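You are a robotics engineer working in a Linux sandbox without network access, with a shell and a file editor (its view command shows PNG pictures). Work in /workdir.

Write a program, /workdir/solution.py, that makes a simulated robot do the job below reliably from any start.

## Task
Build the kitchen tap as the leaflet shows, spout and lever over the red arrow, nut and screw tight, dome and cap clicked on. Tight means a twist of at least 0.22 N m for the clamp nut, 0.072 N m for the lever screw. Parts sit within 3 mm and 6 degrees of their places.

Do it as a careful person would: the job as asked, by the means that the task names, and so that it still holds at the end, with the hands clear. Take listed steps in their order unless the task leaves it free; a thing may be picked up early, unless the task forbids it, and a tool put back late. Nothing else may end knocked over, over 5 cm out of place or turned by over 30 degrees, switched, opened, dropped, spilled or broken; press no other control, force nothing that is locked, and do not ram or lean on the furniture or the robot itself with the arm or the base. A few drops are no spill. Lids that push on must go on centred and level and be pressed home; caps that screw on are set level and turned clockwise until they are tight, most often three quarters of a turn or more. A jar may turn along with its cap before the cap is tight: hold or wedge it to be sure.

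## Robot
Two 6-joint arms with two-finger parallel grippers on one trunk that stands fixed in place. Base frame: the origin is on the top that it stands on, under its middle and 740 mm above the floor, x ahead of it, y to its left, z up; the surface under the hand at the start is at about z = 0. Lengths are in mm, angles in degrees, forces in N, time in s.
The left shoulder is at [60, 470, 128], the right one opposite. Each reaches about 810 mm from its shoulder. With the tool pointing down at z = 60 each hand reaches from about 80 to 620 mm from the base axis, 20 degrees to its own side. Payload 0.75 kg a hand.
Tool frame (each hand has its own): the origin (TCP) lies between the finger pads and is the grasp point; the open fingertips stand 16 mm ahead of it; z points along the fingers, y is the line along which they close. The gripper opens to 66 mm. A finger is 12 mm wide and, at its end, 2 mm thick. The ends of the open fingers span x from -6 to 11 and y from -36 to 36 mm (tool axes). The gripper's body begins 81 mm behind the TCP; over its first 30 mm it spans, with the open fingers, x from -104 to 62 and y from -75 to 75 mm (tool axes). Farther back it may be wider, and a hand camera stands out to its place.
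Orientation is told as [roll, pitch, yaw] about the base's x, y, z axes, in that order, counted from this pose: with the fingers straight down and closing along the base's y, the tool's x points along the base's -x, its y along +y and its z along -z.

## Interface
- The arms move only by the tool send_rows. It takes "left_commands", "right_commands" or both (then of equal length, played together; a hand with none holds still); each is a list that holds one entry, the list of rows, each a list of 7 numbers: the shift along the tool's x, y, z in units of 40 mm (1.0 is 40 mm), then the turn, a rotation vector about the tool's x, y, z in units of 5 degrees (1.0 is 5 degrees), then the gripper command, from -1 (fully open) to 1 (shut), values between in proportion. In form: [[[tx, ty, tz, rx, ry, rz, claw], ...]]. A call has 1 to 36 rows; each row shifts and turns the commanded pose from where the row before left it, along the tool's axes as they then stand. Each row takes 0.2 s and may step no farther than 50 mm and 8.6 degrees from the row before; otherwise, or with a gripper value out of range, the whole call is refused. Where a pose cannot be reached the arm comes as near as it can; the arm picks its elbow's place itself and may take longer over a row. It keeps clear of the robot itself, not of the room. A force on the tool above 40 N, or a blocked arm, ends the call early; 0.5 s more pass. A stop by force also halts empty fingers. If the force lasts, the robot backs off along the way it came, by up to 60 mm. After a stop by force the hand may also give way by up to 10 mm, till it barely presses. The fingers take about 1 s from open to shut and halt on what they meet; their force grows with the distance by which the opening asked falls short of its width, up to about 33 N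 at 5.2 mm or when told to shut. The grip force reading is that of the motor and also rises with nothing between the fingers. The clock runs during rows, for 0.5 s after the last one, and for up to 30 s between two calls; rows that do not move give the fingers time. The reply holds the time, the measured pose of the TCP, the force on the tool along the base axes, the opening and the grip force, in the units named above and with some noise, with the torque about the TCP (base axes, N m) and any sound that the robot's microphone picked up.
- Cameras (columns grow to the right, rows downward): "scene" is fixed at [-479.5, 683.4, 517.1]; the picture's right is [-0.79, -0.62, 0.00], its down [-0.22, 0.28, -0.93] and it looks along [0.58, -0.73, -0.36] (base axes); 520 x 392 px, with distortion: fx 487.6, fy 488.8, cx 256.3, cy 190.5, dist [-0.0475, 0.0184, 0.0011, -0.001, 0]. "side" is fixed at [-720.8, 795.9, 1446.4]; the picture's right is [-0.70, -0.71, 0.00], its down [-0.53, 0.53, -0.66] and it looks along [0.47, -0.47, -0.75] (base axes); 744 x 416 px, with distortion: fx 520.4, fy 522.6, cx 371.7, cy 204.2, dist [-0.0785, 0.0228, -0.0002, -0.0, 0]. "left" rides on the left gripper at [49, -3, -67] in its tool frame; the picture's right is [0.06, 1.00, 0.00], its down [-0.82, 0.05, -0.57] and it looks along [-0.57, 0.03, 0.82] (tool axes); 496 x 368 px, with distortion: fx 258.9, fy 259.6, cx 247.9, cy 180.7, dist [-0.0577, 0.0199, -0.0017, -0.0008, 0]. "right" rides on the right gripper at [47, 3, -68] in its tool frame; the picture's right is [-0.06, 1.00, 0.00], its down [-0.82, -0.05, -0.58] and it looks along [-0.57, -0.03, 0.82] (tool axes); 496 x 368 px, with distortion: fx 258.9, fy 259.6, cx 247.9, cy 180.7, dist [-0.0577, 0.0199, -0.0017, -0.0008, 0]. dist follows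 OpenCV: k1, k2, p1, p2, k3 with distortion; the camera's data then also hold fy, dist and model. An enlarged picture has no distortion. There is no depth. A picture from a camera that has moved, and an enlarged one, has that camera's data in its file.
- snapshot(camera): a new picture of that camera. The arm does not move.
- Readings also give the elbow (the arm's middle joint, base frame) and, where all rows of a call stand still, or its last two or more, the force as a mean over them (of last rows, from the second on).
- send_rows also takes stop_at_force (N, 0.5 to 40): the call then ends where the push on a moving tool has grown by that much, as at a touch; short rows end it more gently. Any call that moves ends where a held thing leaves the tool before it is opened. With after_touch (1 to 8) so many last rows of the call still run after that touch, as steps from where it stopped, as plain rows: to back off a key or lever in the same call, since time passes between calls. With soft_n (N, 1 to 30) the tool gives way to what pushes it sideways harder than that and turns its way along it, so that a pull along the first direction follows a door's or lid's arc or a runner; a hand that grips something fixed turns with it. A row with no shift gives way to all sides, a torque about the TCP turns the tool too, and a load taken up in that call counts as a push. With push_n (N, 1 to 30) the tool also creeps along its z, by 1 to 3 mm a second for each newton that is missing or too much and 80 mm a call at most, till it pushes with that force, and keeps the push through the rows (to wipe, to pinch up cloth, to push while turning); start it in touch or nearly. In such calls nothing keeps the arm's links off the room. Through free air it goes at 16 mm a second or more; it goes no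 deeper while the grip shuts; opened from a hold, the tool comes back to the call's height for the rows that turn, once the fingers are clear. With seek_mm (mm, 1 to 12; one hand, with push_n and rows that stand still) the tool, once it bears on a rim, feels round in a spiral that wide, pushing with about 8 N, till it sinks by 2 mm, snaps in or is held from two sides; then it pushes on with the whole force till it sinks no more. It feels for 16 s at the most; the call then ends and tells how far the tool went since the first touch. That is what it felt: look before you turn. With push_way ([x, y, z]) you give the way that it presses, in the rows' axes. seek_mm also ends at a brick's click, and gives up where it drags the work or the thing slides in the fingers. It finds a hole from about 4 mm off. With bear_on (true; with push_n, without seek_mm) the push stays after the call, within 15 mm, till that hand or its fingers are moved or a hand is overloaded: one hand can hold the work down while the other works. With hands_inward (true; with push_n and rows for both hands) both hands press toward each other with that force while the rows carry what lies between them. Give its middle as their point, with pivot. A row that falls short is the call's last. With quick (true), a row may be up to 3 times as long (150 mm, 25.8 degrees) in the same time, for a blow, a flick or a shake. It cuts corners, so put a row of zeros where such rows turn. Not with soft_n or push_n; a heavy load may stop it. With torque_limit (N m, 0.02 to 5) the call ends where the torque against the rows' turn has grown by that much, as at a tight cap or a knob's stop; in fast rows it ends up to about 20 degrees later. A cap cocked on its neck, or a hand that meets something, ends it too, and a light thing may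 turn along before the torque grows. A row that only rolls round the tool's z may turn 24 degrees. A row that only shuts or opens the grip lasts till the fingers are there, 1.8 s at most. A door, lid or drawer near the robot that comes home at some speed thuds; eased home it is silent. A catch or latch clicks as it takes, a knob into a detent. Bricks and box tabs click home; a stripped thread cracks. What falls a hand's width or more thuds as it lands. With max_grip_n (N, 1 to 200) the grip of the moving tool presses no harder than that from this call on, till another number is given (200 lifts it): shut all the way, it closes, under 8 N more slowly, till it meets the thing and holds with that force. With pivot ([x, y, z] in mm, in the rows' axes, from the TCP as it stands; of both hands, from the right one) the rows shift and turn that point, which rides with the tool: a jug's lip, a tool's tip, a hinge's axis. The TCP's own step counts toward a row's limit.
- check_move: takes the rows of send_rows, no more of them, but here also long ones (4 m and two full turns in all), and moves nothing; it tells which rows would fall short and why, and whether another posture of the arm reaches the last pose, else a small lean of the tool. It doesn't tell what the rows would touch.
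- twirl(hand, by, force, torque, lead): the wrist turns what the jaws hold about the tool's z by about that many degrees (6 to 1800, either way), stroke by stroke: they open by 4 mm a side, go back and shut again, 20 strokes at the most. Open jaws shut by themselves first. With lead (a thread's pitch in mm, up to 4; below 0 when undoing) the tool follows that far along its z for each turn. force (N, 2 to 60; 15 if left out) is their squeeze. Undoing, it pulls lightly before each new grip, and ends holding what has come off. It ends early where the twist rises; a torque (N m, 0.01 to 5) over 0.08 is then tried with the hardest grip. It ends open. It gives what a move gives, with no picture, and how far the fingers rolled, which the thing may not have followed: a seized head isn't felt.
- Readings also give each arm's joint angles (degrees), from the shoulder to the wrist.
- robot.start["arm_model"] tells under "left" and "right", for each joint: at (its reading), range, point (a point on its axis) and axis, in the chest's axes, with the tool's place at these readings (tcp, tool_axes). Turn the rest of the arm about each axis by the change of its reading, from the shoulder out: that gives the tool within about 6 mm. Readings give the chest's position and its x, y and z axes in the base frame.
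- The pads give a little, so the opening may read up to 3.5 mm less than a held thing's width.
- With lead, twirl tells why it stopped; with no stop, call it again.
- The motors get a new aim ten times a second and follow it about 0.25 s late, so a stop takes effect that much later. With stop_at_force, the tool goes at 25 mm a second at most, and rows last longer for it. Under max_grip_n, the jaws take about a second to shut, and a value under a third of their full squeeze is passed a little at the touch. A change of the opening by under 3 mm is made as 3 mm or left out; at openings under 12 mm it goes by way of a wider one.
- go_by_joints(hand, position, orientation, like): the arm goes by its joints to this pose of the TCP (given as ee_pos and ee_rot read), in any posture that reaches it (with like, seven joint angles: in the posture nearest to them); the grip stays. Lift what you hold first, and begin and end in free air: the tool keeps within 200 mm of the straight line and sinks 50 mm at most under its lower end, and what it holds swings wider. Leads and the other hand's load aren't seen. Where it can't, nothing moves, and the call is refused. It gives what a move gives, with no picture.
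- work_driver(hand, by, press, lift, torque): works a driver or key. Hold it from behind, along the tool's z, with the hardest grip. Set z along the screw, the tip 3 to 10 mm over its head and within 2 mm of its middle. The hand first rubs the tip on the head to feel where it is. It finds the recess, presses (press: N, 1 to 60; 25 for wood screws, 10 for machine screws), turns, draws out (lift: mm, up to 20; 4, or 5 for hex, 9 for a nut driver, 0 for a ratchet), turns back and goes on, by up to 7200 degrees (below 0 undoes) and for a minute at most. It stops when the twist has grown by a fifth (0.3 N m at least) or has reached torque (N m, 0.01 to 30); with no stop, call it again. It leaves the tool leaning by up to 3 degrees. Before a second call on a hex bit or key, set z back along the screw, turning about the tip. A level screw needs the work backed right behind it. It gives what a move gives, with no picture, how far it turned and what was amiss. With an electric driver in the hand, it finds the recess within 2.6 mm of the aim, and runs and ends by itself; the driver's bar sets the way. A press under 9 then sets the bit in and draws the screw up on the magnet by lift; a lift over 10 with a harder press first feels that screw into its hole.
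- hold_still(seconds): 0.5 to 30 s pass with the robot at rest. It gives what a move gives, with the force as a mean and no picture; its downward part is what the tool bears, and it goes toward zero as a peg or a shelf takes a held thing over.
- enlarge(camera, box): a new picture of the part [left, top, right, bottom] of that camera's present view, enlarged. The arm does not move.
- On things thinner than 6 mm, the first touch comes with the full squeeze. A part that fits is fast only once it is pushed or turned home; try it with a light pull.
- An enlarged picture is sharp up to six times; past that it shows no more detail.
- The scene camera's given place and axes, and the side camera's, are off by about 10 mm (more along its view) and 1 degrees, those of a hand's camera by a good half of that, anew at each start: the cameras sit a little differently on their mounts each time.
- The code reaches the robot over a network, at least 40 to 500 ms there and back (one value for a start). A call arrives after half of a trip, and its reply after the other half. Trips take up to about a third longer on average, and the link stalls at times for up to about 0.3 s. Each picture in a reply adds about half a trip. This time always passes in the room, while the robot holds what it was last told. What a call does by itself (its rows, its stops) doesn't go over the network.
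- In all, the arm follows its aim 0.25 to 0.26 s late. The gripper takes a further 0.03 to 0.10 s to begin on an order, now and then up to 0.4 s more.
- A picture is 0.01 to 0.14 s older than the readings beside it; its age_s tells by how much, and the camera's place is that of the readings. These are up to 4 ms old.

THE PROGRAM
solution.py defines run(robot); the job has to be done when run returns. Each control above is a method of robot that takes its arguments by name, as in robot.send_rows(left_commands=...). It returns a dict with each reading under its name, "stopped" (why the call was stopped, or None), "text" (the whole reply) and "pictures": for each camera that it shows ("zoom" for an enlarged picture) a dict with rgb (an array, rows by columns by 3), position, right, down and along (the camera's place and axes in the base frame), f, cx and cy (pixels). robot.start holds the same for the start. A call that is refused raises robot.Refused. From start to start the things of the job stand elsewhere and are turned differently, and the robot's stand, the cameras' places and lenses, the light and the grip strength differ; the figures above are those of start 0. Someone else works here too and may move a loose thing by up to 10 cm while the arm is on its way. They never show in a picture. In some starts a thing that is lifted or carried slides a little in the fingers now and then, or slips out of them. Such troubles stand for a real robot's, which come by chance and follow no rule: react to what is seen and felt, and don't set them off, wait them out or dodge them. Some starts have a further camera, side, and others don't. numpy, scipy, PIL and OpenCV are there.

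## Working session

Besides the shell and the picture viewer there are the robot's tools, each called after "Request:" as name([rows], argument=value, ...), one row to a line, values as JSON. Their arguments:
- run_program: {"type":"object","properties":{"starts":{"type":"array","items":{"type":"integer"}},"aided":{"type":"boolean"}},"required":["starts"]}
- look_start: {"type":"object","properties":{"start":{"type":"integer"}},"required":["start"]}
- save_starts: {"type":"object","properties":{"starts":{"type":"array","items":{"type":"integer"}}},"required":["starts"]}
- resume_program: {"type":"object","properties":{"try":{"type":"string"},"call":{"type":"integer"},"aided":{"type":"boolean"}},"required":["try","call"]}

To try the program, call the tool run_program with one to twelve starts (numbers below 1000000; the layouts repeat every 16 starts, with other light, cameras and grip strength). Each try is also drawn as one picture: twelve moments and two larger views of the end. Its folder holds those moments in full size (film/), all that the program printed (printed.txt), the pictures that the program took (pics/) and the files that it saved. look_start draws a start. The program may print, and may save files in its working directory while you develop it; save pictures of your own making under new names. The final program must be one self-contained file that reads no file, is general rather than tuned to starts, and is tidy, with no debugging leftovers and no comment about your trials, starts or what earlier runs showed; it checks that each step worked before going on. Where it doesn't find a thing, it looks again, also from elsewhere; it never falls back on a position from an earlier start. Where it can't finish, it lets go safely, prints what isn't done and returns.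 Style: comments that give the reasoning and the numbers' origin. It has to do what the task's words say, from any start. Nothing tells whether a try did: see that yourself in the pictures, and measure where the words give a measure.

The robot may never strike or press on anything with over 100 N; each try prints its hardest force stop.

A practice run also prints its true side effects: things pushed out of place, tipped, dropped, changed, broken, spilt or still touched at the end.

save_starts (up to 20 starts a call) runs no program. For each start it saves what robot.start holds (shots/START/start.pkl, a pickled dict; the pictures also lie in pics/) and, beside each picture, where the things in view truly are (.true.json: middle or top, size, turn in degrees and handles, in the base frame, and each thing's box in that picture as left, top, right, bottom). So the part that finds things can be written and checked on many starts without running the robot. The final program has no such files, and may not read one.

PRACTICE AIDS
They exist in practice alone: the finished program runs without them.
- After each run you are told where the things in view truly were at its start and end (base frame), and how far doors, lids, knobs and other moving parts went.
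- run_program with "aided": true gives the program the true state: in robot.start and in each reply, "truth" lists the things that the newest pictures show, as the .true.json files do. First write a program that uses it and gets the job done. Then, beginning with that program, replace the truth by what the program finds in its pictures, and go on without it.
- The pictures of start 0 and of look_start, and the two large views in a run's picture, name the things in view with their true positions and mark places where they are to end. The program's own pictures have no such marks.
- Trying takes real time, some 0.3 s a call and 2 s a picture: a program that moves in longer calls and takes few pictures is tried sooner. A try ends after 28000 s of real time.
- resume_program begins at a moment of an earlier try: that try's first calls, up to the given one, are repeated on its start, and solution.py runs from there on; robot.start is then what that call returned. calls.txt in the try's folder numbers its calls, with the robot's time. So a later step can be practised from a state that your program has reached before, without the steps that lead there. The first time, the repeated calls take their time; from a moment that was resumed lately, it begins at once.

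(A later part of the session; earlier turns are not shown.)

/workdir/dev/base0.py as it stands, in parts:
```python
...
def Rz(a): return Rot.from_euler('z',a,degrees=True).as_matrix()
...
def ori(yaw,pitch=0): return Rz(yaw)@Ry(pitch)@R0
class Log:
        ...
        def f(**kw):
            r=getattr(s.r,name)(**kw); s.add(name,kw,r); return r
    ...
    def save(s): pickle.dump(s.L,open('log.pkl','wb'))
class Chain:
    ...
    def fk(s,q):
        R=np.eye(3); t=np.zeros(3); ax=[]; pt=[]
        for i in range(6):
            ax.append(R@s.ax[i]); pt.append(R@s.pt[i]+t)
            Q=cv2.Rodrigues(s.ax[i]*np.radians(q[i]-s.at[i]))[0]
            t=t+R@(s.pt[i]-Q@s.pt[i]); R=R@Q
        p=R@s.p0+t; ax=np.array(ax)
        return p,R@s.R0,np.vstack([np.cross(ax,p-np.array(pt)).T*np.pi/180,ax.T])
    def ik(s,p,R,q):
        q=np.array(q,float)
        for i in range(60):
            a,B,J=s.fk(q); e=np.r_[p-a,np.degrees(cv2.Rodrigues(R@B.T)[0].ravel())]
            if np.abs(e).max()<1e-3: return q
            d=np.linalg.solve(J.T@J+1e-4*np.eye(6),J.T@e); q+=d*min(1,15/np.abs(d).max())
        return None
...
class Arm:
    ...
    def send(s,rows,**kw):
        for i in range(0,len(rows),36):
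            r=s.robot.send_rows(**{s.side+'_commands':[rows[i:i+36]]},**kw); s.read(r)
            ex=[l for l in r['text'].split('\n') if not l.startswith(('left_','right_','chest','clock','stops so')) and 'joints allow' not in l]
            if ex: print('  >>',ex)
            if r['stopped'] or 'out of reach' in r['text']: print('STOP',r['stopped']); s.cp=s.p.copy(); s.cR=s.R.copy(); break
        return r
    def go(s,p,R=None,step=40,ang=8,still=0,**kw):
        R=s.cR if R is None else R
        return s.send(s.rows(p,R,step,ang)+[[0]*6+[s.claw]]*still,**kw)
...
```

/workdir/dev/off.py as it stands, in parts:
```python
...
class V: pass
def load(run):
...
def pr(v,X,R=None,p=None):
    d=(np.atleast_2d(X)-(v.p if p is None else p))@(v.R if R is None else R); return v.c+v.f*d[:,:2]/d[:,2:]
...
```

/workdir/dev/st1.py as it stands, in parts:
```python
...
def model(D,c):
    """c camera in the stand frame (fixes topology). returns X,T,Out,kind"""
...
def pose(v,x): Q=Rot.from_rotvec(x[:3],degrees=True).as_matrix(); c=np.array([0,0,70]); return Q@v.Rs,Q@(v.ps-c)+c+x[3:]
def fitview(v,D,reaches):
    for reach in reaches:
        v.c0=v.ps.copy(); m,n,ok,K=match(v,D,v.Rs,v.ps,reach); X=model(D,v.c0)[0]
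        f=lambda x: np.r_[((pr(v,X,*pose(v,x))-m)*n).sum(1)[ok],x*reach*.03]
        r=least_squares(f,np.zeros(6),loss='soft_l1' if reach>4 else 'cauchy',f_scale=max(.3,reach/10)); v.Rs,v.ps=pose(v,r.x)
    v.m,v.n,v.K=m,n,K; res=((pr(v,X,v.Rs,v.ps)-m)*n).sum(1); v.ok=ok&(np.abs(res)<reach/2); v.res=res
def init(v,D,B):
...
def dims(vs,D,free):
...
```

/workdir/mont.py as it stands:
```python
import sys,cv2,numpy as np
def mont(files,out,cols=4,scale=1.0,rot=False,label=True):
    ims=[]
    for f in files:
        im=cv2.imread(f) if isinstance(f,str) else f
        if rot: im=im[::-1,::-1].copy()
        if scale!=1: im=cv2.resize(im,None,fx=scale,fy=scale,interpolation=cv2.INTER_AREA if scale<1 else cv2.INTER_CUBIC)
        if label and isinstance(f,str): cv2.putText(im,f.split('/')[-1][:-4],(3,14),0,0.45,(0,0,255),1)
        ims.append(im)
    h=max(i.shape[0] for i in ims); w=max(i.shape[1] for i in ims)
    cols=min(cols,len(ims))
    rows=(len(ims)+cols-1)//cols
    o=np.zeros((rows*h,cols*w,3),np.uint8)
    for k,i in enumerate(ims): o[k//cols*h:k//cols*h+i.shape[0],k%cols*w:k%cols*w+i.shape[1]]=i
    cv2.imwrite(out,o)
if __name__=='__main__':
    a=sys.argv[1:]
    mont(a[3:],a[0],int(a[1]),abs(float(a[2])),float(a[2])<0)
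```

```bash
cd /workdir; cat > dev/st2.py <<'E'
from st1 import *
D={'hx': 50.93, 'y0': -69.07, 'y1': 70.0, 'zt': 52.0, 'th': 16.0, 'atip': 62.2, 'abase': 47.23, 'atail': 34.82, 'ahw': 14.78, 'atw': 4.93, 'rb': 18.98, 'ztop': 120.52, 'rin': 18.0, 'zo1': 66.0, 'zo2': 98.0, 'ch': 2.32}
D={k:x*1.079 for k,x in D.items()}; D['ztop']+=48-D['zt']; D['zt']=48
if __name__=='__main__':
  out={}
  for s,B in ((15,[280,-2,0]),(2,[330,52,0]),(9,[272,50,0]),(14,[276,-5,0])):
    L,vs=load(f'runs/006_start{s}'); vs=vs[:-1]
    for v in vs: init(v,D,np.array(B)); fitview(v,D,[25,20,14,8,4,3])
    for it in range(2):
        D=dims([v for v in vs if v.ok.mean()>.6],D,'hx y0 atip abase atail ahw atw rb ztop ch'.split())
        for v in vs: fitview(v,D,[3])
    print({k:round(float(x),2) for k,x in D.items()},np.median([v.ok.mean() for v in vs]),np.median([np.median(abs(v.res[v.ok])) for v in vs]))
    good=[]
    for v in vs:
        if v.ok.mean()<.6: continue
        X=model(D,v.c0)[0]; f=lambda x: ((pr(v,X,*pose(v,x))-v.m)*v.n).sum(1)[v.ok]
        r=f(np.zeros(6)); J=np.array([(f(e*.01)-r)/.01 for e in np.eye(6)]).T; v.H=J.T@J
        del v.rgb,v.ch; good.append(v)
    out[s]=(L[0][2],good); print(len(good))
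  pickle.dump(out,open('/tmp/poses.pkl','wb'))
E
cat > dev/st3.py <<'E'
from st1 import *
out=pickle.load(open('/tmp/poses.pkl','rb'))
def grav(ch,q):
    # torque per joint from 3 masses
    R=np.eye(3); t=np.zeros(3); ax=[]; pt=[]
    for i in range(6):
        ax.append(R@ch.ax[i]); pt.append(R@ch.pt[i]+t)
        Q=cv2.Rodrigues(ch.ax[i]*np.radians(q[i]-ch.at[i]))[0]; t=t+R@(ch.pt[i]-Q@ch.pt[i]); R=R@Q
    p=R@ch.p0+t; Rt=R@ch.R0
    M=[(1,0.8,pt[1]*.3+pt[2]*.7),(2,.75,(pt[2]+pt[4])/2),(5,.75,p+Rt@[-10,0,-115])]
    return np.array([sum(m*9.81e-3*np.cross(c-pt[i],[0,0,-1])@ax[i] for j,m,c in M if j>=i) for i in range(6)])
def run(terms,show=False):
  for s,(st,vs) in out.items():
    ch={k:Chain(st,k) for k in('left','right')}
    for v in vs:
        v.qq=ch[v.side].ik(v.tp,v.tR,v.q); v.tau=grav(ch[v.side],v.qq); v.mR=v.tR.T@v.R; v.mp=v.tR.T@(v.p-v.tp)
        v.dirn=np.tanh((v.q-np.array(v.prev[v.side+'_joint angles'])[Chain.J])/1)
        v.W=np.linalg.cholesky(np.linalg.inv(np.linalg.inv(v.H)*1.0+np.diag([.05]*3+[.2]*3)**2)).T
    SZ=dict(off=6,mount=6,sag=6,play=6,dirn=6,base=6); SG=dict(off=[3]*6,mount=[1]*3+[5]*3,sag=[2]*6,play=[1]*6,dirn=[1]*6,base=[1]*3+[3]*3)
    def unpack(x):
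        o={};k=5
        for side in ch:
            o[side]={t:np.zeros(6) for t in SZ}
            for t in terms: o[side][t]=x[k:k+6]*SG[t]; k+=6
        return o
    def errs(x):
        o=unpack(x); E=[]; Rs=Rz(x[3]); c=np.array([0,0,70])
        for v in vs:
            a=o[v.side]; p,R,_=ch[v.side].fk(v.qq+a['off']+a['sag']*v.tau+a['play']*np.tanh(v.tau/.05)+a['dirn']*v.dirn)
            Q=cv2.Rodrigues(np.radians(a['base'][:3]))[0]; sh=ch[v.side].pt[1]; p=Q@(p-sh)+sh+a['base'][3:]; R=Q@R
            cR=Rs.T@R@cv2.Rodrigues(np.radians(a['mount'][:3]))[0]@v.mR; cp=Rs.T@(p+R@(v.mp+a['mount'][3:])-x[:3]); cp=(cp-c)/(1+x[4]/100)+c
            Q=cR@v.Rs.T; E.append(np.r_[np.degrees(cv2.Rodrigues(Q)[0].ravel()),cp-c-Q@(v.ps-c)])
        return np.array(E)
    W=np.array([v.W for v in vs])
    r=least_squares(lambda x:np.r_[np.einsum('nij,nj->ni',W,errs(x)).ravel(),x[5:]],np.r_[280,0,0,0,0,np.zeros(12*len(terms))],loss='soft_l1',max_nfev=25)
    E=errs(r.x); print(s,terms,'cost',round(r.cost),'stand',r.x[:5],'mad',1.48*np.median(abs(E),0),'p90',np.percentile(abs(E),90,axis=0))
    if show:
        for side,a in unpack(r.x).items(): print('    ',side,*[f'{t}{a[t]}' for t in terms])
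if __name__=='__main__':
  run(sys.argv[1].split(','),True)
E
python3 dev/st2.py; (python3 dev/st3.py off,mount,sag > /tmp/o1 &  python3 dev/st3.py off,mount,sag,play,dirn,base > /tmp/o2; wait); cat /tmp/o1 /tmp/o2
```

```text
{'hx': 54.94, 'y0': -74.48, 'y1': 75.53, 'zt': 48.0, 'th': 17.26, 'atip': 67.11, 'abase': 50.96, 'atail': 37.55, 'ahw': 15.91, 'atw': 5.32, 'rb': 20.48, 'ztop': 121.92, 'rin': 19.42, 'zo1': 71.21, 'zo2': 105.74, 'ch': 2.51} 0.8380835281786665 0.15739958757686753
89
{'hx': 54.96, 'y0': -74.57, 'y1': 75.53, 'zt': 48.0, 'th': 17.26, 'atip': 67.27, 'abase': 50.93, 'atail': 37.45, 'ahw': 16.11, 'atw': 5.41, 'rb': 20.54, 'ztop': 122.14, 'rin': 19.42, 'zo1': 71.21, 'zo2': 105.74, 'ch': 2.46} 0.810723668497731 0.15586809467869334
87
{'hx': 54.91, 'y0': -74.39, 'y1': 75.53, 'zt': 48.0, 'th': 17.26, 'atip': 66.94, 'abase': 50.88, 'atail': 37.49, 'ahw': 15.9, 'atw': 5.29, 'rb': 20.43, 'ztop': 121.85, 'rin': 19.42, 'zo1': 71.21, 'zo2': 105.74, 'ch': 2.48} 0.7508366619885567 0.1691614326248384
58
{'hx': 54.95, 'y0': -74.42, 'y1': 75.53, 'zt': 48.0, 'th': 17.26, 'atip': 67.0, 'abase': 50.91, 'atail': 37.48, 'ahw': 15.93, 'atw': 5.33, 'rb': 20.49, 'ztop': 121.79, 'rin': 19.42, 'zo1': 71.21, 'zo2': 105.74, 'ch': 2.48} 0.8151756506898022 0.1705850309054301
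88
15 ['off', 'mount', 'sag'] cost 1241 stand [279.58   1.65  -0.02  -0.59   0.47] mad [0.36 0.15 0.16 1.37 1.82 0.62] p90 [0.61 0.35 0.4  2.94 4.91 1.73]
     left off[-0.24  2.08 -1.61  0.84  1.43 -1.49] mount[-0.14  0.63  0.19 -5.41 -0.44  0.55] sag[ 0.   -0.12  0.02 -0.18  0.76 -0.08]
     right off[-1.72 -2.29  2.11  2.71  0.72 -2.61] mount[-0.55 -0.49 -0.34 -5.85  1.22 -0.5 ] sag[ 0.    0.16 -0.04  0.14  0.19  0.17]
2 ['off', 'mount', 'sag'] cost 7643 stand [280.59   2.38  -0.1   -2.98   0.23] mad [1.7  1.4  4.26 7.86 6.12 2.21] p90 [ 3.25  2.49  3.42 15.04 18.91 15.11]
     left off[ 8.07  6.3  -1.73  0.83  0.46  3.97] mount[ 0.89 -0.25 -0.27 -4.31 -5.29  0.87] sag[ 0.   -0.51 -0.92  0.11  0.37 -0.14]
     right off[  0.21 -19.84   5.02   3.44  -2.64  -0.95] mount[-0.15  0.91 -0.26 18.28  5.62 -2.95] sag[-0.    1.43  2.86  2.79 -1.77  0.12]
9 ['off', 'mount', 'sag'] cost 7188 stand [279.89   0.97  -0.06  -1.2    1.35] mad [ 3.68  0.91  1.35 13.37 18.35  3.14] p90 [ 3.97  1.42  1.14 17.6  30.94 11.34]
     left off[ 4.91  9.56 -2.   -4.66  0.46  0.95] mount[ 0.52 -0.45 -0.01 -8.19 -2.27  1.01] sag[ 0.   -0.77 -1.79 -1.63  0.66 -0.02]
     right off[-0.77 -3.07  1.25 -4.84  0.4  -0.08] mount[ 0.04  0.5  -0.06  2.73  1.84  0.02] sag[ 0.    0.12  1.02  0.65 -0.49  0.  ]
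14 ['off', 'mount', 'sag'] cost 530 stand [272.02  10.99   1.14   0.07  -0.11] mad [0.29 0.24 0.18 0.43 0.58 0.57] p90 [0.41 0.47 0.3  0.77 1.09 1.07]
     left off[ 0.52 -0.5   0.13 -1.87  2.47  2.7 ] mount[ 0.39  0.15 -0.18 -1.98 -2.85  3.54] sag[-0.    0.01  0.02  0.51  0.99 -1.64]
     right off[ 1.14  0.09 -0.82 -2.73  1.96 -2.33] mount[-0.04 -0.54 -0.21  7.32  0.48  8.25] sag[-0.   -0.03  0.22  0.56 -0.   -0.97]
15 ['off', 'mount', 'sag', 'play', 'dirn', 'base'] cost 160 stand [279.35   1.73   0.24  -0.35  -0.02] mad [0.19 0.07 0.11 0.31 0.37 0.35] p90 [0.25 0.19 0.32 0.46 0.68 0.55]
     left off[-0.03  0.31 -0.11  0.93  1.05 -1.12] mount[ 0.1   0.68  0.19 -3.81 -1.82  0.22] sag[ 0.    0.    0.08  0.19  0.28 -0.01] play[-0.    0.04 -0.01 -0.   -0.02 -0.06] dirn[ 0.01  0.    0.    0.    0.01 -0.  ] base[ 0.09 -0.47  0.    6.23 -6.74  0.18]
     right off[-1.13 -0.01  0.92  2.62  1.07 -2.4 ] mount[-0.54 -0.37 -0.33 -6.7   1.49  0.62] sag[-0.    0.   -0.3   0.19  0.48  0.02] play[ 0.    0.09  0.1   0.02 -0.03  0.08] dirn[ 0.01 -0.02 -0.01  0.01 -0.   -0.01] base[ 0.41 -0.02 -0.13 -0.47 -8.66 -2.33]
2 ['off', 'mount', 'sag', 'play', 'dirn', 'base'] cost 8623 stand [280.2    0.76  -0.01  -1.14   0.2 ] mad [ 2.92  1.6   7.72  6.74 18.51  2.83] p90 [ 4.09  2.11  6.42 16.22 35.67 15.25]
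     left off[ 7.05  4.39 -1.    0.75 -0.3   2.92] mount[ 0.88 -0.17 -0.21 -3.85 -3.42  0.95] sag[-0.   -0.45 -0.76 -0.46  0.04 -0.02] play[ 0.    0.5  -0.11 -0.52  0.02 -0.08] dirn[-0.43  0.02  0.1  -0.18  0.04  0.05] base[ 0.19  0.6  -0.78 -0.29 -3.94  0.09]
     right off[ 1.01 -7.58  1.4   2.92  0.83 -1.59] mount[-0.22  0.54 -0.2   6.96  1.33 -0.83] sag[-0.    0.53  1.58  0.84  0.08  0.02] play[ 0.   -0.84  0.16  0.75  0.26  0.07] dirn[ 0.39  0.12 -0.09 -0.03  0.56  0.15] base[ 0.38 -0.07  0.11 -1.52 -2.9  -0.03]
9 ['off', 'mount', 'sag', 'play', 'dirn', 'base'] cost 5718 stand [279.92   0.75  -0.02  -1.15   0.97] mad [ 2.85  1.61  1.05 10.31  9.    4.31] p90 [ 4.23  2.31  1.65 16.77 26.   13.32]
     left off[ 4.48  7.97 -1.77 -4.95  0.22  1.1 ] mount[ 0.6  -0.06 -0.02 -5.27 -2.83  0.26] sag[ 0.   -0.69 -1.88 -0.72  0.39 -0.01] play[-0.    0.88 -0.2  -1.16  0.91 -0.06] dirn[-0.41 -0.1  -0.03 -0.21 -0.11 -0.59] base[ 0.63  0.27 -0.5   0.93 -5.23  0.46]
     right off[-1.64 -2.13  1.12 -3.45 -0.27 -0.95] mount[ 0.29  0.29 -0.12  2.36  0.77  0.43] sag[ 0.   -0.07  1.31  0.34 -0.16  0.  ] play[ 0.   -0.24  0.12  0.42 -0.17  0.  ] dirn[-0.05  0.13 -0.49 -0.35  0.54  0.3 ] base[-0.01 -0.15 -0.18 -0.23 -1.54 -0.28]
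14 ['off', 'mount', 'sag', 'play', 'dirn', 'base'] cost 834 stand [279.66   0.76   0.14  -0.37   0.46] mad [0.36 0.22 0.39 0.7  1.21 0.67] p90 [0.49 0.45 0.57 1.85 3.39 1.96]
     left off[ 0.46  1.04 -0.85 -1.99  2.51  2.39] mount[ 0.43  0.09 -0.22 -1.94 -1.2   1.75] sag[-0.   -0.14 -0.05  0.08  0.18 -0.03] play[-0.    0.12 -0.09 -0.16 -0.04 -0.16] dirn[-0.06  0.06  0.06 -0.05 -0.03 -0.  ] base[ 0.3   0.36 -0.05  2.92 -3.82  0.31]
     right off[ 0.11 -0.77  0.81 -2.9   1.6  -2.5 ] mount[ 0.03 -0.36 -0.26  7.59 -0.03  4.81] sag[ 0.    0.05  0.01  0.18  0.1  -0.05] play[-0.   -0.01  0.09  0.05  0.04 -0.23] dirn[ 0.04 -0.01  0.    0.01 -0.    0.01] base[ 0.27  0.18  0.01  0.17 -2.98 -1.58]
```

```bash
cd /workdir; cat > dev/st3.py <<'E'
from st1 import *
out=pickle.load(open('/tmp/poses.pkl','rb'))
def RV(v): return Rot.from_rotvec(v,degrees=True).as_matrix()
def mv(A,x): return np.einsum('...ij,...j->...i',A,x)
def fkn(ch,q,geo=None,tilt=None):
    n=len(q); R=np.tile(np.eye(3),(n,1,1)); t=np.zeros((n,3)); ax=[];pt=[]
    for i in range(6):
        if geo is not None: t=t+mv(R,geo[i])
        a=ch.ax[i] if tilt is None else RV(tilt[i])@ch.ax[i]
        ax.append(mv(R,a)); pt.append(mv(R,ch.pt[i])+t)
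        Q=RV(a*(q[:,i:i+1]-ch.at[i])); t=t+mv(R,ch.pt[i]-mv(Q,ch.pt[i])); R=R@Q
    return mv(R,ch.p0)+t,R@ch.R0,ax,pt
def grav(ch,q):
    p,Rt,ax,pt=fkn(ch,q)
    M=[(1,0.8,pt[1]*.3+pt[2]*.7),(2,.75,(pt[2]+pt[4])/2),(5,.75,p+Rt@[-10,0,-115])]
    return np.array([sum(m*9.81e-3*(np.cross(c-pt[i],[0,0,-1])*ax[i]).sum(1) for j,m,c in M if j>=i) for i in range(6)]).T
SG=dict(off=[3]*6,mount=[1]*3+[5]*3,sag=[1]*6,play=[1]*6,dirn=[1]*6,base=[1]*3+[6]*3,geo=[2]*18,tilt=[.5]*18,s1=[1]*6,c1=[1]*6,s2=[1]*6,c2=[1]*6,f=[1])
def run(terms,show=False):
  for s,(st,vs) in out.items():
    ch={k:Chain(st,k) for k in('left','right')}; G={}
    for k in ch:
        u=[v for v in vs if v.side==k and v.ok.mean()>.66 and (v.ok&(v.K==0)).sum()>20]; g=V(); G[k]=g
        g.q=np.array([ch[k].ik(v.tp,v.tR,v.q) for v in u]); g.tau=grav(ch[k],g.q); g.mR=np.array([v.tR.T@v.R for v in u]); g.mp=np.array([v.tR.T@(v.p-v.tp) for v in u])
        g.dirn=np.array([np.tanh((v.q-np.array(v.prev[k+'_joint angles'])[Chain.J])/1) for v in u])
        g.W=np.array([np.linalg.cholesky(np.linalg.inv(np.linalg.inv(v.H)*1.0+np.diag([.05]*3+[.2]*3)**2)).T for v in u]); g.Rs=np.array([v.Rs for v in u]); g.ps=np.array([v.ps for v in u])
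    def unpack(x):
        o={};k=5
        for side in ch:
            o[side]={t:np.zeros(len(SG[t])) for t in SG}
            for t in terms: o[side][t]=x[k:k+len(SG[t])]*SG[t]; k+=len(SG[t])
        return o
    def errs(x):
        o=unpack(x); E=[]; Rs=Rz(x[3]); c=np.array([0,0,70])
        for k,g in G.items():
            a=o[k]; qr=np.radians(g.q-g.q.mean(0)); p,R,_,_=fkn(ch[k],g.q+a['off']+a['sag']*g.tau+a['play']*np.tanh(g.tau/.05)+a['dirn']*g.dirn+a['s1']*np.sin(qr)+a['c1']*(np.cos(qr)-1)+a['s2']*np.sin(2*qr)+a['c2']*(np.cos(2*qr)-1),a['geo'].reshape(6,3),a['tilt'].reshape(6,3))
            Q=RV(a['base'][:3]); sh=ch[k].pt[1]; p=mv(Q,p-sh)+sh+a['base'][3:]; R=Q@R
            cR=Rs.T@R@RV(a['mount'][:3])@g.mR; cp=mv(Rs.T,p+mv(R,g.mp+a['mount'][3:])-x[:3]); cp=(cp-c)/(1+x[4]/100)+c
            cp=cp+cR[:,:,2]*((cp-c)*cR[:,:,2]).sum(1)[:,None]*a['f']/100
            Q=cR@g.Rs.transpose(0,2,1); E.append(np.c_[Rot.from_matrix(Q).as_rotvec(degrees=True),cp-c-mv(Q,g.ps-c)])
        return np.vstack(E)
    W=np.vstack([g.W for g in G.values()])
    x=np.r_[280,0,0,0,0,np.zeros(2*sum(len(SG[t]) for t in terms))]
    f=lambda x: mv(W,errs(x)).ravel(); P=np.diag([0,0,0,0,0]+[1]*(len(x)-5))
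    for it in range(9):
        r=f(x); w=1/(1+(r/max(1,3*np.median(abs(r))))**2); J=np.array([(f(x+e*1e-3)-r)/1e-3 for e in np.eye(len(x))]).T
        x=x-np.linalg.solve(J.T@(J*w[:,None])+P,J.T@(w*r)+P@x)
    E=errs(x); print(s,len(E),'rms',np.round([np.sqrt((r**2*w).mean()),np.median(abs(r))],3).tolist(),'stand',x[:5],'mad',1.48*np.median(abs(E),0),'p90',np.percentile(abs(E),90,axis=0))
    if show:
        for side,a in unpack(x).items(): print('    ',side[0],*[f'{t}{a[t]}' for t in terms])
if __name__=='__main__':
  for a in sys.argv[1:]: print(a); run(a.strip('+').split(','),a[-1]=='+')
E
export OMP_NUM_THREADS=1; python3 dev/st3.py off,mount,base+ off,mount,base,sag off,mount,base,sag,play off,mount,base,sag,play,dirn off,mount,base,sag,play,geo off,mount,base,sag,play,tilt off,mount,base,sag,play,s1,c1 off,mount,base,sag,play,f+
```

```text
off,mount,base+
15 58 rms [0.532, 0.426] stand [276.22  10.93   3.37   0.07   0.05] mad [0.18 0.09 0.09 0.24 0.26 0.3 ] p90 [0.19 0.16 0.26 0.43 0.51 0.55]
     l off[-0.37  0.32  0.09  0.94  1.1  -1.14] mount[ 0.07  0.69  0.17 -3.74 -1.83 -0.68] base[ 0.13 -0.39  0.04 -0.08  1.27  2.31]
     r off[-0.68 -0.12 -0.26  2.62  1.27 -2.37] mount[-0.58 -0.34 -0.34 -6.52  1.13 -1.14] base[ 0.15  0.01 -0.08  0.08 -1.27 -2.31]
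2 60 rms [0.597, 0.475] stand [330.45  61.72   3.28   0.21  -0.22] mad [0.13 0.11 0.12 0.19 0.22 0.37] p90 [0.23 0.22 0.26 0.45 0.52 0.5 ]
     l off[-0.37  0.18  0.09  0.64  0.05  1.97] mount[ 0.37  0.19 -0.18 -3.81 -2.91 -2.4 ] base[ 0.11 -0.25  0.04 -0.09  1.1   2.01]
     r off[-0.75 -0.15  0.11  2.67 -0.47 -3.8 ] mount[-0.5  -0.23 -0.33  8.8  -3.23  0.38] base[ 0.43 -0.   -0.08  0.09 -1.1  -2.01]
9 51 rms [0.611, 0.457] stand [277.67  60.21   2.9   -0.03   0.19] mad [0.18 0.1  0.1  0.29 0.3  0.41] p90 [0.26 0.22 0.27 0.48 0.6  0.7 ]
     l off[ 1.44  0.04  0.12 -4.77  0.25 -0.1 ] mount[ 0.17 -0.35  0.15  1.65 -4.05 -6.93] base[ 0.67 -0.15 -0.16 -0.06 -3.17  2.73]
     r off[ 1.18  0.09  0.86 -4.07 -0.36  0.33] mount[-0.49  0.47  0.17  5.93 -3.96  2.5 ] base[ 0.38 -0.36  0.13  0.06  3.17 -2.73]
14 59 rms [0.692, 0.553] stand [272.16   9.97   3.21   0.18  -0.06] mad [0.2  0.1  0.14 0.27 0.25 0.42] p90 [0.24 0.14 0.27 0.46 0.91 0.9 ]
     l off[ 0.37 -0.99  0.04 -1.91  2.7   2.77] mount[ 0.08 -0.08 -0.12 -0.69 -4.11  1.89] base[ 0.49  0.86 -0.04  0.15 -1.91  1.59]
     r off[ 0.97 -0.3   0.18 -2.93  2.08 -2.32] mount[ 0.07 -0.47 -0.29  7.72  0.89  5.86] base[ 0.29  0.24  0.11 -0.15  1.91 -1.59]
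off,mount,base,sag
15 58 rms [0.512, 0.408] stand [276.21  10.69   2.54   0.08   0.03] mad [0.17 0.08 0.09 0.21 0.21 0.32] p90 [0.18 0.16 0.26 0.43 0.49 0.51]
2 60 rms [0.582, 0.473] stand [330.31  61.62   3.43   0.22  -0.31] mad [0.12 0.12 0.11 0.22 0.24 0.33] p90 [0.2  0.24 0.26 0.44 0.52 0.48]
9 51 rms [0.589, 0.446] stand [278.21  61.38   3.48   0.07   0.14] mad [0.17 0.1  0.1  0.28 0.29 0.33] p90 [0.26 0.2  0.27 0.5  0.46 0.69]
14 59 rms [0.663, 0.522] stand [272.28   9.83   2.51   0.18  -0.02] mad [0.22 0.09 0.14 0.25 0.23 0.39] p90 [0.23 0.14 0.27 0.48 0.85 0.9 ]
off,mount,base,sag,play
15 58 rms [0.496, 0.388] stand [276.16  10.53   2.88   0.07   0.02] mad [0.17 0.07 0.08 0.21 0.25 0.3 ] p90 [0.18 0.16 0.26 0.43 0.55 0.52]
2 60 rms [0.577, 0.467] stand [330.27  61.64   3.51   0.22  -0.31] mad [0.12 0.11 0.11 0.25 0.23 0.33] p90 [0.2  0.23 0.26 0.45 0.52 0.47]
9 51 rms [0.565, 0.414] stand [277.78  60.7    3.77   0.01   0.14] mad [0.17 0.09 0.09 0.26 0.24 0.37] p90 [0.27 0.19 0.27 0.49 0.44 0.69]
14 59 rms [0.66, 0.53] stand [272.14   9.71   3.11   0.16  -0.04] mad [0.21 0.09 0.13 0.24 0.23 0.4 ] p90 [0.23 0.14 0.27 0.47 0.85 0.86]
off,mount,base,sag,play,dirn
15 58 rms [0.47, 0.367] stand [276.21  10.35   2.71   0.08   0.04] mad [0.16 0.07 0.08 0.2  0.21 0.25] p90 [0.19 0.14 0.27 0.41 0.51 0.51]
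2 60 rms [0.575, 0.477] stand [330.31  61.38   3.42   0.22  -0.3 ] mad [0.13 0.12 0.12 0.24 0.24 0.33] p90 [0.2  0.22 0.26 0.43 0.47 0.5 ]
9 51 rms [0.566, 0.42] stand [277.91  60.71   3.71   0.03   0.16] mad [0.18 0.09 0.11 0.23 0.26 0.36] p90 [0.26 0.19 0.26 0.53 0.45 0.71]
14 59 rms [0.644, 0.507] stand [272.39   9.77   2.87   0.19  -0.04] mad [0.22 0.09 0.13 0.23 0.25 0.38] p90 [0.23 0.14 0.27 0.47 0.83 0.75]
off,mount,base,sag,play,geo
15 58 rms [0.443, 0.337] stand [275.76  10.93   3.59   0.05  -0.05] mad [0.11 0.08 0.08 0.14 0.19 0.24] p90 [0.13 0.18 0.26 0.39 0.38 0.45]
2 60 rms [0.536, 0.417] stand [330.25  62.07   3.62   0.26  -0.39] mad [0.12 0.13 0.11 0.2  0.21 0.28] p90 [0.19 0.21 0.25 0.45 0.41 0.46]
9 51 rms [0.563, 0.436] stand [277.56  60.92   3.02  -0.05   0.27] mad [0.17 0.1  0.1  0.24 0.21 0.3 ] p90 [0.26 0.21 0.26 0.5  0.42 0.62]
14 59 rms [0.57, 0.434] stand [272.06   9.46   4.01   0.19  -0.15] mad [0.15 0.08 0.12 0.2  0.22 0.28] p90 [0.2  0.16 0.3  0.38 0.59 0.7 ]
off,mount,base,sag,play,tilt
15 58 rms [0.45, 0.36] stand [275.39  10.84   3.72   0.02  -0.02] mad [0.11 0.08 0.1  0.17 0.19 0.21] p90 [0.15 0.16 0.27 0.34 0.4  0.41]
2 60 rms [0.522, 0.411] stand [329.98  61.85   3.51   0.23  -0.34] mad [0.13 0.11 0.1  0.19 0.2  0.27] p90 [0.19 0.23 0.24 0.39 0.39 0.42]
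9 51 rms [0.562, 0.434] stand [277.79  60.85   3.82   0.05   0.13] mad [0.17 0.08 0.11 0.23 0.19 0.29] p90 [0.27 0.22 0.23 0.47 0.36 0.62]
14 59 rms [0.563, 0.438] stand [271.61   9.98   3.35   0.15  -0.01] mad [0.14 0.08 0.12 0.22 0.26 0.33] p90 [0.2  0.15 0.24 0.4  0.6  0.81]
off,mount,base,sag,play,s1,c1
15 58 rms [0.448, 0.352] stand [275.56  10.9    3.65   0.09  -0.17] mad [0.1  0.07 0.09 0.16 0.21 0.23] p90 [0.13 0.18 0.23 0.38 0.41 0.51]
2 60 rms [0.554, 0.454] stand [330.12  61.64   3.29   0.24  -0.32] mad [0.12 0.12 0.11 0.24 0.26 0.3 ] p90 [0.18 0.23 0.22 0.43 0.4  0.49]
9 51 rms [0.567, 0.435] stand [278.    60.8    4.43   0.06   0.1 ] mad [0.15 0.09 0.1  0.21 0.3  0.38] p90 [0.25 0.2  0.26 0.55 0.42 0.76]
14 59 rms [0.571, 0.463] stand [271.79  10.59   4.87   0.24  -0.31] mad [0.11 0.09 0.13 0.2  0.28 0.36] p90 [0.19 0.16 0.23 0.42 0.63 0.73]
off,mount,base,sag,play,f+
15 58 rms [0.481, 0.381] stand [275.87  10.07   3.27   0.04  -0.04] mad [0.15 0.07 0.07 0.18 0.16 0.21] p90 [0.17 0.16 0.26 0.38 0.42 0.43]
     l off[-0.34  0.27 -0.01  0.94  1.1  -1.13] mount[ 0.06  0.71  0.18 -3.48 -1.86 -1.19] base[ 0.08 -0.42  0.04 -0.1   0.42  2.13] sag[0.   0.01 0.04 0.14 0.06 0.02] play[ 0.    0.03 -0.   -0.02 -0.01 -0.05] f[-0.28]
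     r off[-0.75 -0.57  1.28  2.62  1.11 -2.41] mount[-0.53 -0.26 -0.35 -7.85  1.73  0.9 ] base[ 0.21  0.01 -0.08  0.1  -0.42 -2.13] sag[ 0.    0.03 -0.35  0.09  0.57 -0.  ] play[ 0.   -0.06  0.14 -0.03 -0.04 -0.05] f[0.65]
2 60 rms [0.57, 0.456] stand [330.29  61.61   3.55   0.22  -0.28] mad [0.13 0.12 0.11 0.28 0.24 0.32] p90 [0.2  0.24 0.26 0.44 0.5  0.48]
     l off[-0.37  0.14  0.18  0.64  0.01  2.  ] mount[ 0.36  0.23 -0.16 -4.15 -2.93 -2.22] base[ 0.06 -0.27  0.04 -0.09  0.69  2.34] sag[ 0.    0.02 -0.01  0.05  0.07 -0.  ] play[ 0.   -0.05  0.02  0.   -0.01 -0.  ] f[0.08]
     r off[-0.75 -0.43 -0.06  2.67 -0.57 -3.82] mount[-0.47 -0.21 -0.31  7.96 -3.22  0.69] base[ 0.31  0.07 -0.08  0.09 -0.69 -2.34] sag[ 0.    0.01  0.11 -0.36 -0.29 -0.  ] play[ 0.   -0.05 -0.01  0.02  0.04 -0.07] f[0.34]
9 51 rms [0.57, 0.421] stand [277.76  60.69   3.77   0.01   0.14] mad [0.17 0.09 0.09 0.26 0.23 0.36] p90 [0.26 0.19 0.27 0.5  0.45 0.7 ]
     l off[ 1.41 -0.06  0.28 -4.76  0.26 -0.09] mount[ 0.18 -0.32  0.16  1.6  -4.02 -7.35] base[ 0.66 -0.16 -0.16 -0.04 -3.05  2.97] sag[ 0.    0.01 -0.04 -0.03 -0.22  0.02] play[ 0.   -0.01  0.03 -0.01  0.01  0.02] f[-0.03]
     r off[ 1.23  0.38  0.07 -4.08 -0.12  0.3 ] mount[-0.49  0.42  0.19  5.89 -4.58  1.98] base[ 0.51 -0.43  0.14  0.04  3.05 -2.97] sag[ 0.   -0.02  0.17 -0.17 -0.24 -0.01] play[ 0.    0.04  0.01  0.07 -0.14 -0.13] f[-0.03]
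14 59 rms [0.647, 0.524] stand [271.96   9.49   3.69   0.14  -0.12] mad [0.19 0.09 0.13 0.22 0.27 0.31] p90 [0.21 0.14 0.29 0.51 0.73 0.67]
     l off[ 0.4  -0.82  0.07 -1.9   2.73  2.73] mount[ 0.08 -0.09 -0.15  0.02 -4.19  0.93] base[ 0.47  0.84 -0.04  0.13 -2.14  1.93] sag[ 0.   -0.   -0.03  0.15 -0.   -0.  ] play[ 0.   -0.09  0.01 -0.04 -0.   -0.08] f[-0.44]
     r off[ 0.93 -0.44  1.17 -2.88  2.06 -2.32] mount[ 0.1  -0.46 -0.29  6.13  1.02  7.85] base[ 0.29  0.2   0.1  -0.13  2.14 -1.93] sag[ 0.    0.01 -0.29  0.48  0.35 -0.01] play[ 0.   -0.05  0.13 -0.03 -0.01 -0.19] f[0.9]
```

```bash
cd /workdir
cat > dev/e4.py <<'E'
def main(robot):
    L=Arm(robot,'left'); R=Arm(robot,'right')
    R.go([200,-350,300],ori(0))
    L.go([275,30,190],ori(-50),still=3)
    q=L.ch.ik(L.cp,L.cR,L.q); D=[]
    for st,n,rows in [(.1,14,1),(-.1,26,1),(.1,26,1),(-.3,12,1),(.3,12,1),(-1,4,1),(1,4,1),(-1,4,5),(1,4,5),(0,3,5)]:
        for i in range(n):
            rr=[]
            for k in range(rows):
                q=q+st/rows*np.array([1,-1,1,1,1,1]); p,Q,_=L.ch.fk(q); rr+=L.rows(p,Q)
            L.send(rr)
            D.append([st,*q,*L.ch.ik(L.p,L.R,L.q),*L.F,*L.r['left_moment']])
    np.save('d.npy',D)
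E
cat dev/base0.py dev/e4.py > solution.py
```

```text
(no output)
```

Request:
run_program(starts=[15,20,37], aided=true)

```text
start 15: the program ran to its end; ended at 99 s after 111 calls; force stops 0; side effects: none; picture: runs/007_start15/film.png
truly, at the start (base frame, mm): base ring middle [379.0, 204.0, 5.0], turned 154.0 degrees; tap spout middle [63.0, 210.0, 28.0], turned -124.0 degrees; slip ring middle [215.0, 270.0, 15.0], turned -90.0 degrees; tap cartridge middle [476.0, -57.0, 33.0], turned 79.0 degrees; tap lever middle [452.0, -377.0, 7.0], turned 178.0 degrees; clamp nut middle [377.0, -58.0, 7.0], turned -143.0 degrees; dome cover middle [184.0, -150.0, 12.0], turned -42.0 degrees; lever screw middle [345.0, -210.0, 3.0], turned -63.0 degrees; lever cap middle [218.0, -428.0, 5.0], turned -45.0 degrees; cross screwdriver middle [409.0, -235.0, 106.0], turned 92.0 degrees; leaflet middle [611.0, 25.0, 133.0], turned -90.0 degrees
truly, at the end (base frame, mm): base ring middle [379.0, 204.0, 5.0], turned 154.0 degrees; tap spout middle [63.0, 210.0, 28.0], turned -124.0 degrees; slip ring middle [215.0, 270.0, 15.0], turned -90.0 degrees; tap cartridge middle [476.0, -57.0, 33.0], turned 79.0 degrees; tap lever middle [452.0, -377.0, 7.0], turned 178.0 degrees; clamp nut middle [377.0, -58.0, 7.0], turned -143.0 degrees; dome cover middle [184.0, -150.0, 12.0], turned -42.0 degrees; lever screw middle [345.0, -210.0, 3.0], turned -63.0 degrees; lever cap middle [218.0, -428.0, 5.0], turned -45.0 degrees; cross screwdriver middle [409.0, -235.0, 106.0], turned 92.0 degrees; leaflet middle [611.0, 25.0, 133.0], turned -90.0 degrees

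start 20: the program ran to its end; ended at 101 s after 111 calls; force stops 0; side effects: none; picture: runs/007_start20/film.png
truly, at the start (base frame, mm): base ring middle [98.0, 230.0, 5.0], turned 92.0 degrees; tap spout middle [349.0, 307.0, 28.0], turned -32.0 degrees; slip ring middle [215.0, 270.0, 15.0], turned -90.0 degrees; tap cartridge middle [193.0, 91.0, 33.0], turned -93.0 degrees; tap lever middle [295.0, -158.0, 9.0], turned 119.0 degrees; clamp nut middle [149.0, -127.0, 7.0], turned -101.0 degrees; dome cover middle [57.0, -249.0, 12.0], turned 126.0 degrees; lever cap middle [369.0, -105.0, 5.0], turned 169.0 degrees; cross screwdriver middle [409.0, -234.0, 106.0], turned 92.0 degrees; leaflet middle [611.0, 69.0, 133.0], turned -86.0 degrees
truly, at the end (base frame, mm): base ring middle [98.0, 230.0, 5.0], turned 92.0 degrees; tap spout middle [349.0, 307.0, 28.0], turned -32.0 degrees; slip ring middle [215.0, 270.0, 15.0], turned -90.0 degrees; tap cartridge middle [193.0, 91.0, 33.0], turned -93.0 degrees; tap lever middle [295.0, -158.0, 9.0], turned 119.0 degrees; clamp nut middle [149.0, -127.0, 7.0], turned -101.0 degrees; dome cover middle [57.0, -249.0, 12.0], turned 126.0 degrees; lever screw middle [235.0, -282.0, 3.0], turned 106.0 degrees; lever cap middle [369.0, -105.0, 5.0], turned 169.0 degrees; cross screwdriver middle [409.0, -234.0, 106.0], turned 92.0 degrees; leaflet middle [611.0, 69.0, 133.0], turned -86.0 degrees

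start 37: the program ran to its end; ended at 106 s after 111 calls; force stops 0; side effects: none; picture: runs/007_start37/film.png
truly, at the start (base frame, mm): base ring middle [145.0, 248.0, 5.0], turned -130.0 degrees; tap spout middle [409.0, 275.0, 43.0], turned -77.0 degrees; slip ring middle [265.0, 270.0, 15.0], turned -90.0 degrees; tap cartridge middle [255.0, -250.0, 33.0], turned -59.0 degrees; tap lever middle [383.0, -240.0, 7.0], turned 83.0 degrees; clamp nut middle [446.0, -4.0, 7.0], turned 159.0 degrees; dome cover middle [195.0, -57.0, 12.0], turned 98.0 degrees; lever screw middle [237.0, -166.0, 3.0], turned 173.0 degrees; lever cap middle [204.0, -339.0, 5.0], turned -2.0 degrees; cross screwdriver middle [459.0, -234.0, 106.0], turned 92.0 degrees; leaflet middle [638.0, 114.0, 133.0], turned -97.0 degrees
truly, at the end (base frame, mm): base ring middle [145.0, 248.0, 5.0], turned -130.0 degrees; tap spout middle [409.0, 275.0, 43.0], turned -77.0 degrees; slip ring middle [265.0, 270.0, 15.0], turned -90.0 degrees; tap cartridge middle [255.0, -250.0, 33.0], turned -59.0 degrees; tap lever middle [383.0, -240.0, 7.0], turned 83.0 degrees; clamp nut middle [446.0, -4.0, 7.0], turned 159.0 degrees; dome cover middle [195.0, -57.0, 12.0], turned 98.0 degrees; lever screw middle [237.0, -166.0, 3.0], turned 173.0 degrees; lever cap middle [204.0, -339.0, 5.0], turned -2.0 degrees; cross screwdriver middle [459.0, -234.0, 106.0], turned 92.0 degrees; leaflet middle [638.0, 114.0, 133.0], turned -97.0 degrees
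```

```bash
cd /workdir; cat > /tmp/p.py <<'E'
import numpy as np,cv2,glob
im=np.full((6*170,3*620,3),255,np.uint8)
for k,f in enumerate(sorted(glob.glob('runs/007*/d.npy'))):
    d=np.load(f)
    for j in range(6):
        c=d[:,1+j];m=d[:,7+j]; o=c.mean()
        for y,col in((c-o,(200,200,200)),(m-o,(255,0,0)),(c-m,(0,0,255)),(0*c,(0,0,0))):
            P=np.c_[k*620+10+np.arange(len(c))*5.4,j*170+85-y*38].astype(np.int32); cv2.polylines(im,[P],False,col,1)
            if col[0]==255:
                for p in P: cv2.circle(im,tuple(p),1,col,-1)
        cv2.putText(im,f'j{j+1} lag {(c-m).min():.2f} {(c-m).max():.2f}',(k*620+10,j*170+14),0,.45,(0,0,0))
cv2.imwrite('v/m.png',im)
E
python3 /tmp/p.py
```

```text
(no output)
```

View /workdir/v/m.png

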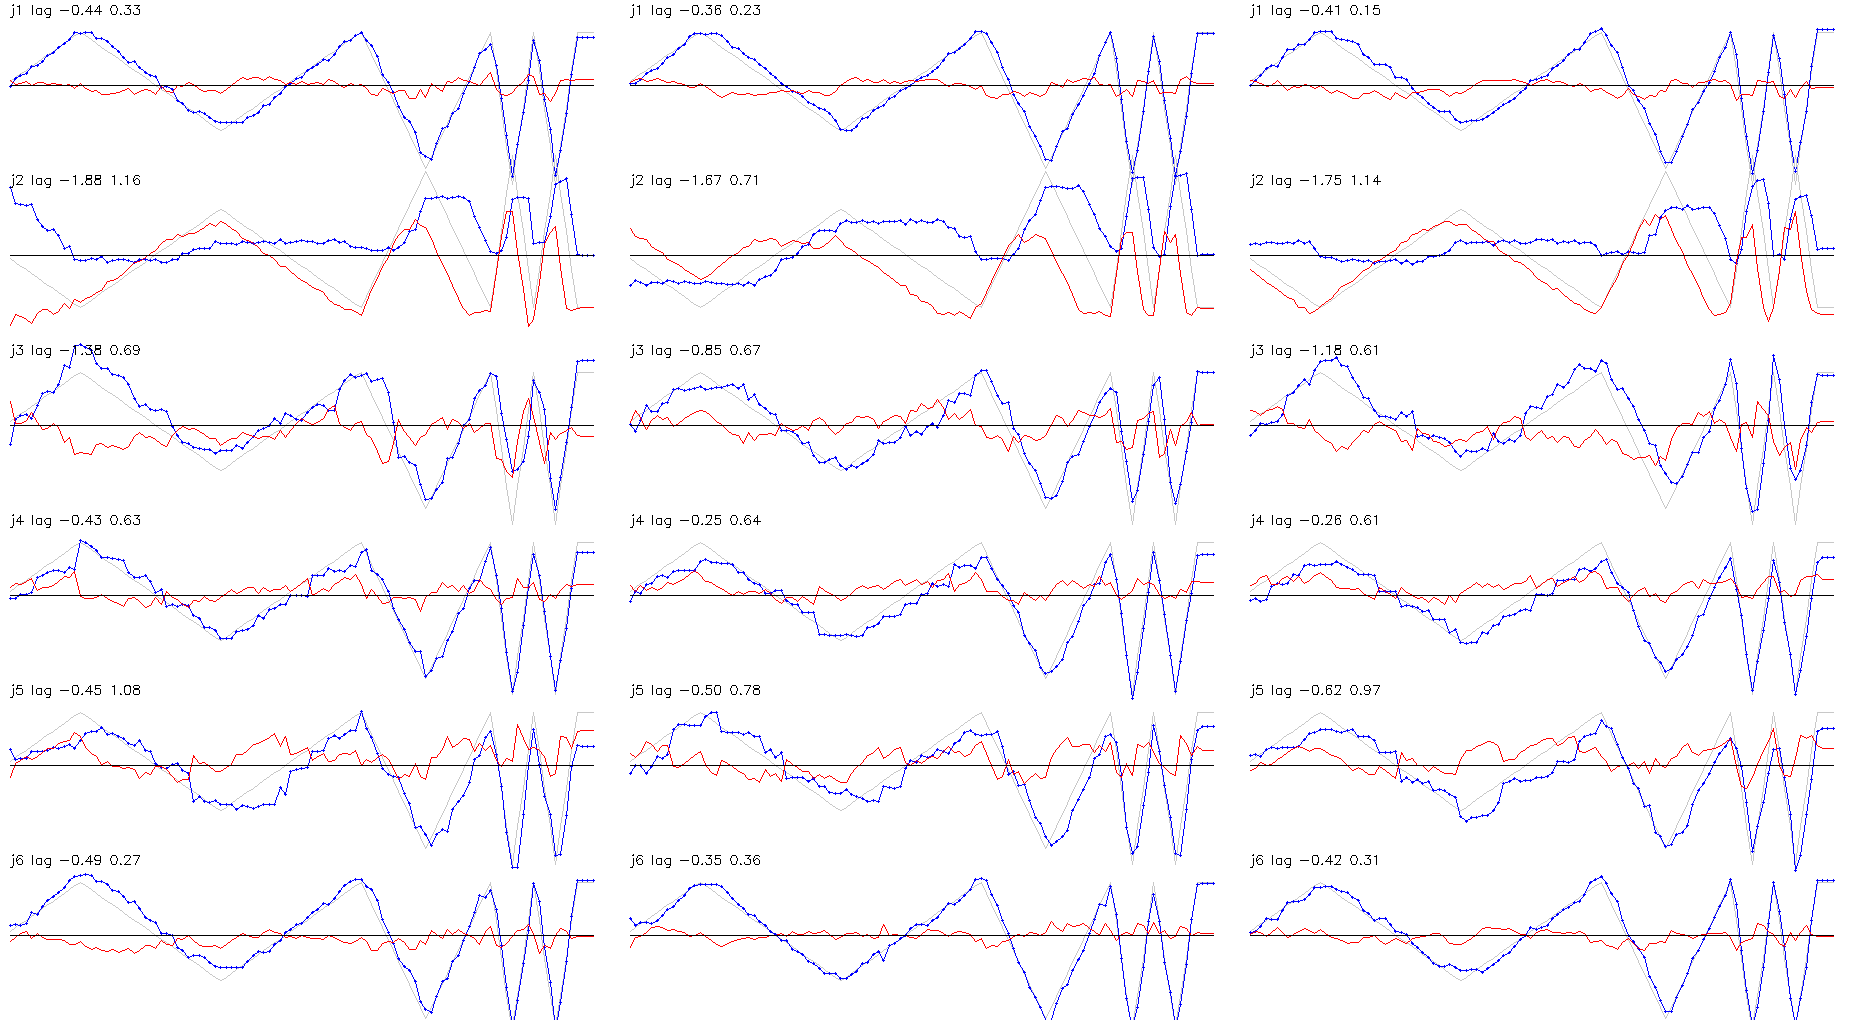

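```bash
cd /workdir; cat > dev/e5.py <<'E'
def main(robot):
    L=Arm(robot,'left'); R=Arm(robot,'right')
    R.go([200,-350,300],ori(0))
    Q=ori(-64); rad=Rz(-64)
    f=open('o.txt','w')
    def e(P): return np.round(rad.T@(L.p-P),1)
    def show(t,P): print(t,e(P),'cmd',np.round(rad.T@(L.cp-P),1),'F',np.round(rad.T@L.F,0),'rot',np.round(rad.T@Rot.from_matrix(L.R@Q.T).as_rotvec(degrees=True),1),file=f)
    P=np.array([275,30,190.])
    L.go(P+[0,0,40],Q); L.go(P); show('arr',P)
    for i in range(3): L.go(P,still=4); show('still',P)
    for i in range(8):
        d=P-L.p; d[2]=0; L.go(L.cp+d*.7); show('fix',P)
    for i in range(14):
        d=P-L.p; d[2]=0; P=P-[0,0,2]; L.go(L.cp+d*.7-[0,0,2]); show('down',P)
    L.go(P+[0,0,50],Q); P=P+[0,0,30]; L.go(P,step=2); show('slow',P)
    for i in range(10):
        P=P-[0,0,3]; L.go(P,step=1); show('open',P)
    # contact with the slab
    P=np.array([310,50,90.]); L.claw=1; L.go(P+[0,0,90],ori(-90)); Q=ori(-90); L.go(P); show('slab',P)
    for i in range(14):
        P=P-[0,0,3]; L.go(P,step=1,still=2); show(f'press {L.p[2]}',P)
    P=np.array([310,50,80.]); L.go(P+[0,0,15]); L.go(P); show('up',P)
    for n in (3,10,25):
        r=L.send([[0,0,0,0,0,0,1]]*15,push_n=n); show(f'push {n} {L.p[2]}',P); print(r['text'].replace('\n','|'),file=f) if n==3 else 0
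        L.go(L.cp,still=3); show('after',P)
    L.go(L.cp+[0,0,30],still=3); show('up30',P)
    L.go(L.cp+[0,0,-45],step=2,stop_at_force=6); show('touch',P)
    L.go(L.cp+[0,0,30],still=3); show('up30',P)
E
cat dev/base0.py dev/e5.py > solution.py
```

```text
(no output)
```

Request:
run_program(starts=[15], aided=true)

```text
start 15: the program ran to its end; ended at 88 s after 67 calls; force stops 0; side effects: none; picture: runs/008_start15/film.png
truly, at the start (base frame, mm): base ring middle [379.0, 204.0, 5.0], turned 154.0 degrees; tap spout middle [63.0, 210.0, 28.0], turned -124.0 degrees; slip ring middle [215.0, 270.0, 15.0], turned -90.0 degrees; tap cartridge middle [476.0, -57.0, 33.0], turned 79.0 degrees; tap lever middle [452.0, -377.0, 7.0], turned 178.0 degrees; clamp nut middle [377.0, -58.0, 7.0], turned -143.0 degrees; dome cover middle [184.0, -150.0, 12.0], turned -42.0 degrees; lever screw middle [345.0, -210.0, 3.0], turned -63.0 degrees; lever cap middle [218.0, -428.0, 5.0], turned -45.0 degrees; cross screwdriver middle [409.0, -235.0, 106.0], turned 92.0 degrees; leaflet middle [611.0, 25.0, 133.0], turned -90.0 degrees
truly, at the end (base frame, mm): base ring middle [379.0, 204.0, 5.0], turned 154.0 degrees; tap spout middle [63.0, 210.0, 28.0], turned -124.0 degrees; slip ring middle [215.0, 270.0, 15.0], turned -90.0 degrees; tap cartridge middle [476.0, -57.0, 33.0], turned 79.0 degrees; tap lever middle [452.0, -377.0, 7.0], turned 178.0 degrees; clamp nut middle [377.0, -58.0, 7.0], turned -143.0 degrees; dome cover middle [184.0, -150.0, 12.0], turned -42.0 degrees; lever screw middle [345.0, -210.0, 3.0], turned -63.0 degrees; lever cap middle [218.0, -428.0, 5.0], turned -45.0 degrees; leaflet middle [611.0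, 25.0, 133.0], turned -90.0 degrees; cross screwdriver middle [409.0, -235.0, 106.0], turned 92.0 degrees
  >> ["stopped in row 5 (left hand): the force on the tool changed by as much as was asked; the commanded pose now lies on the row's line, as far along as the tool got"]
STOP stopped in row 5 (left hand): the force on the tool changed by as much as was asked; the commanded pose now lies on the row's line, as far along as the tool got
```

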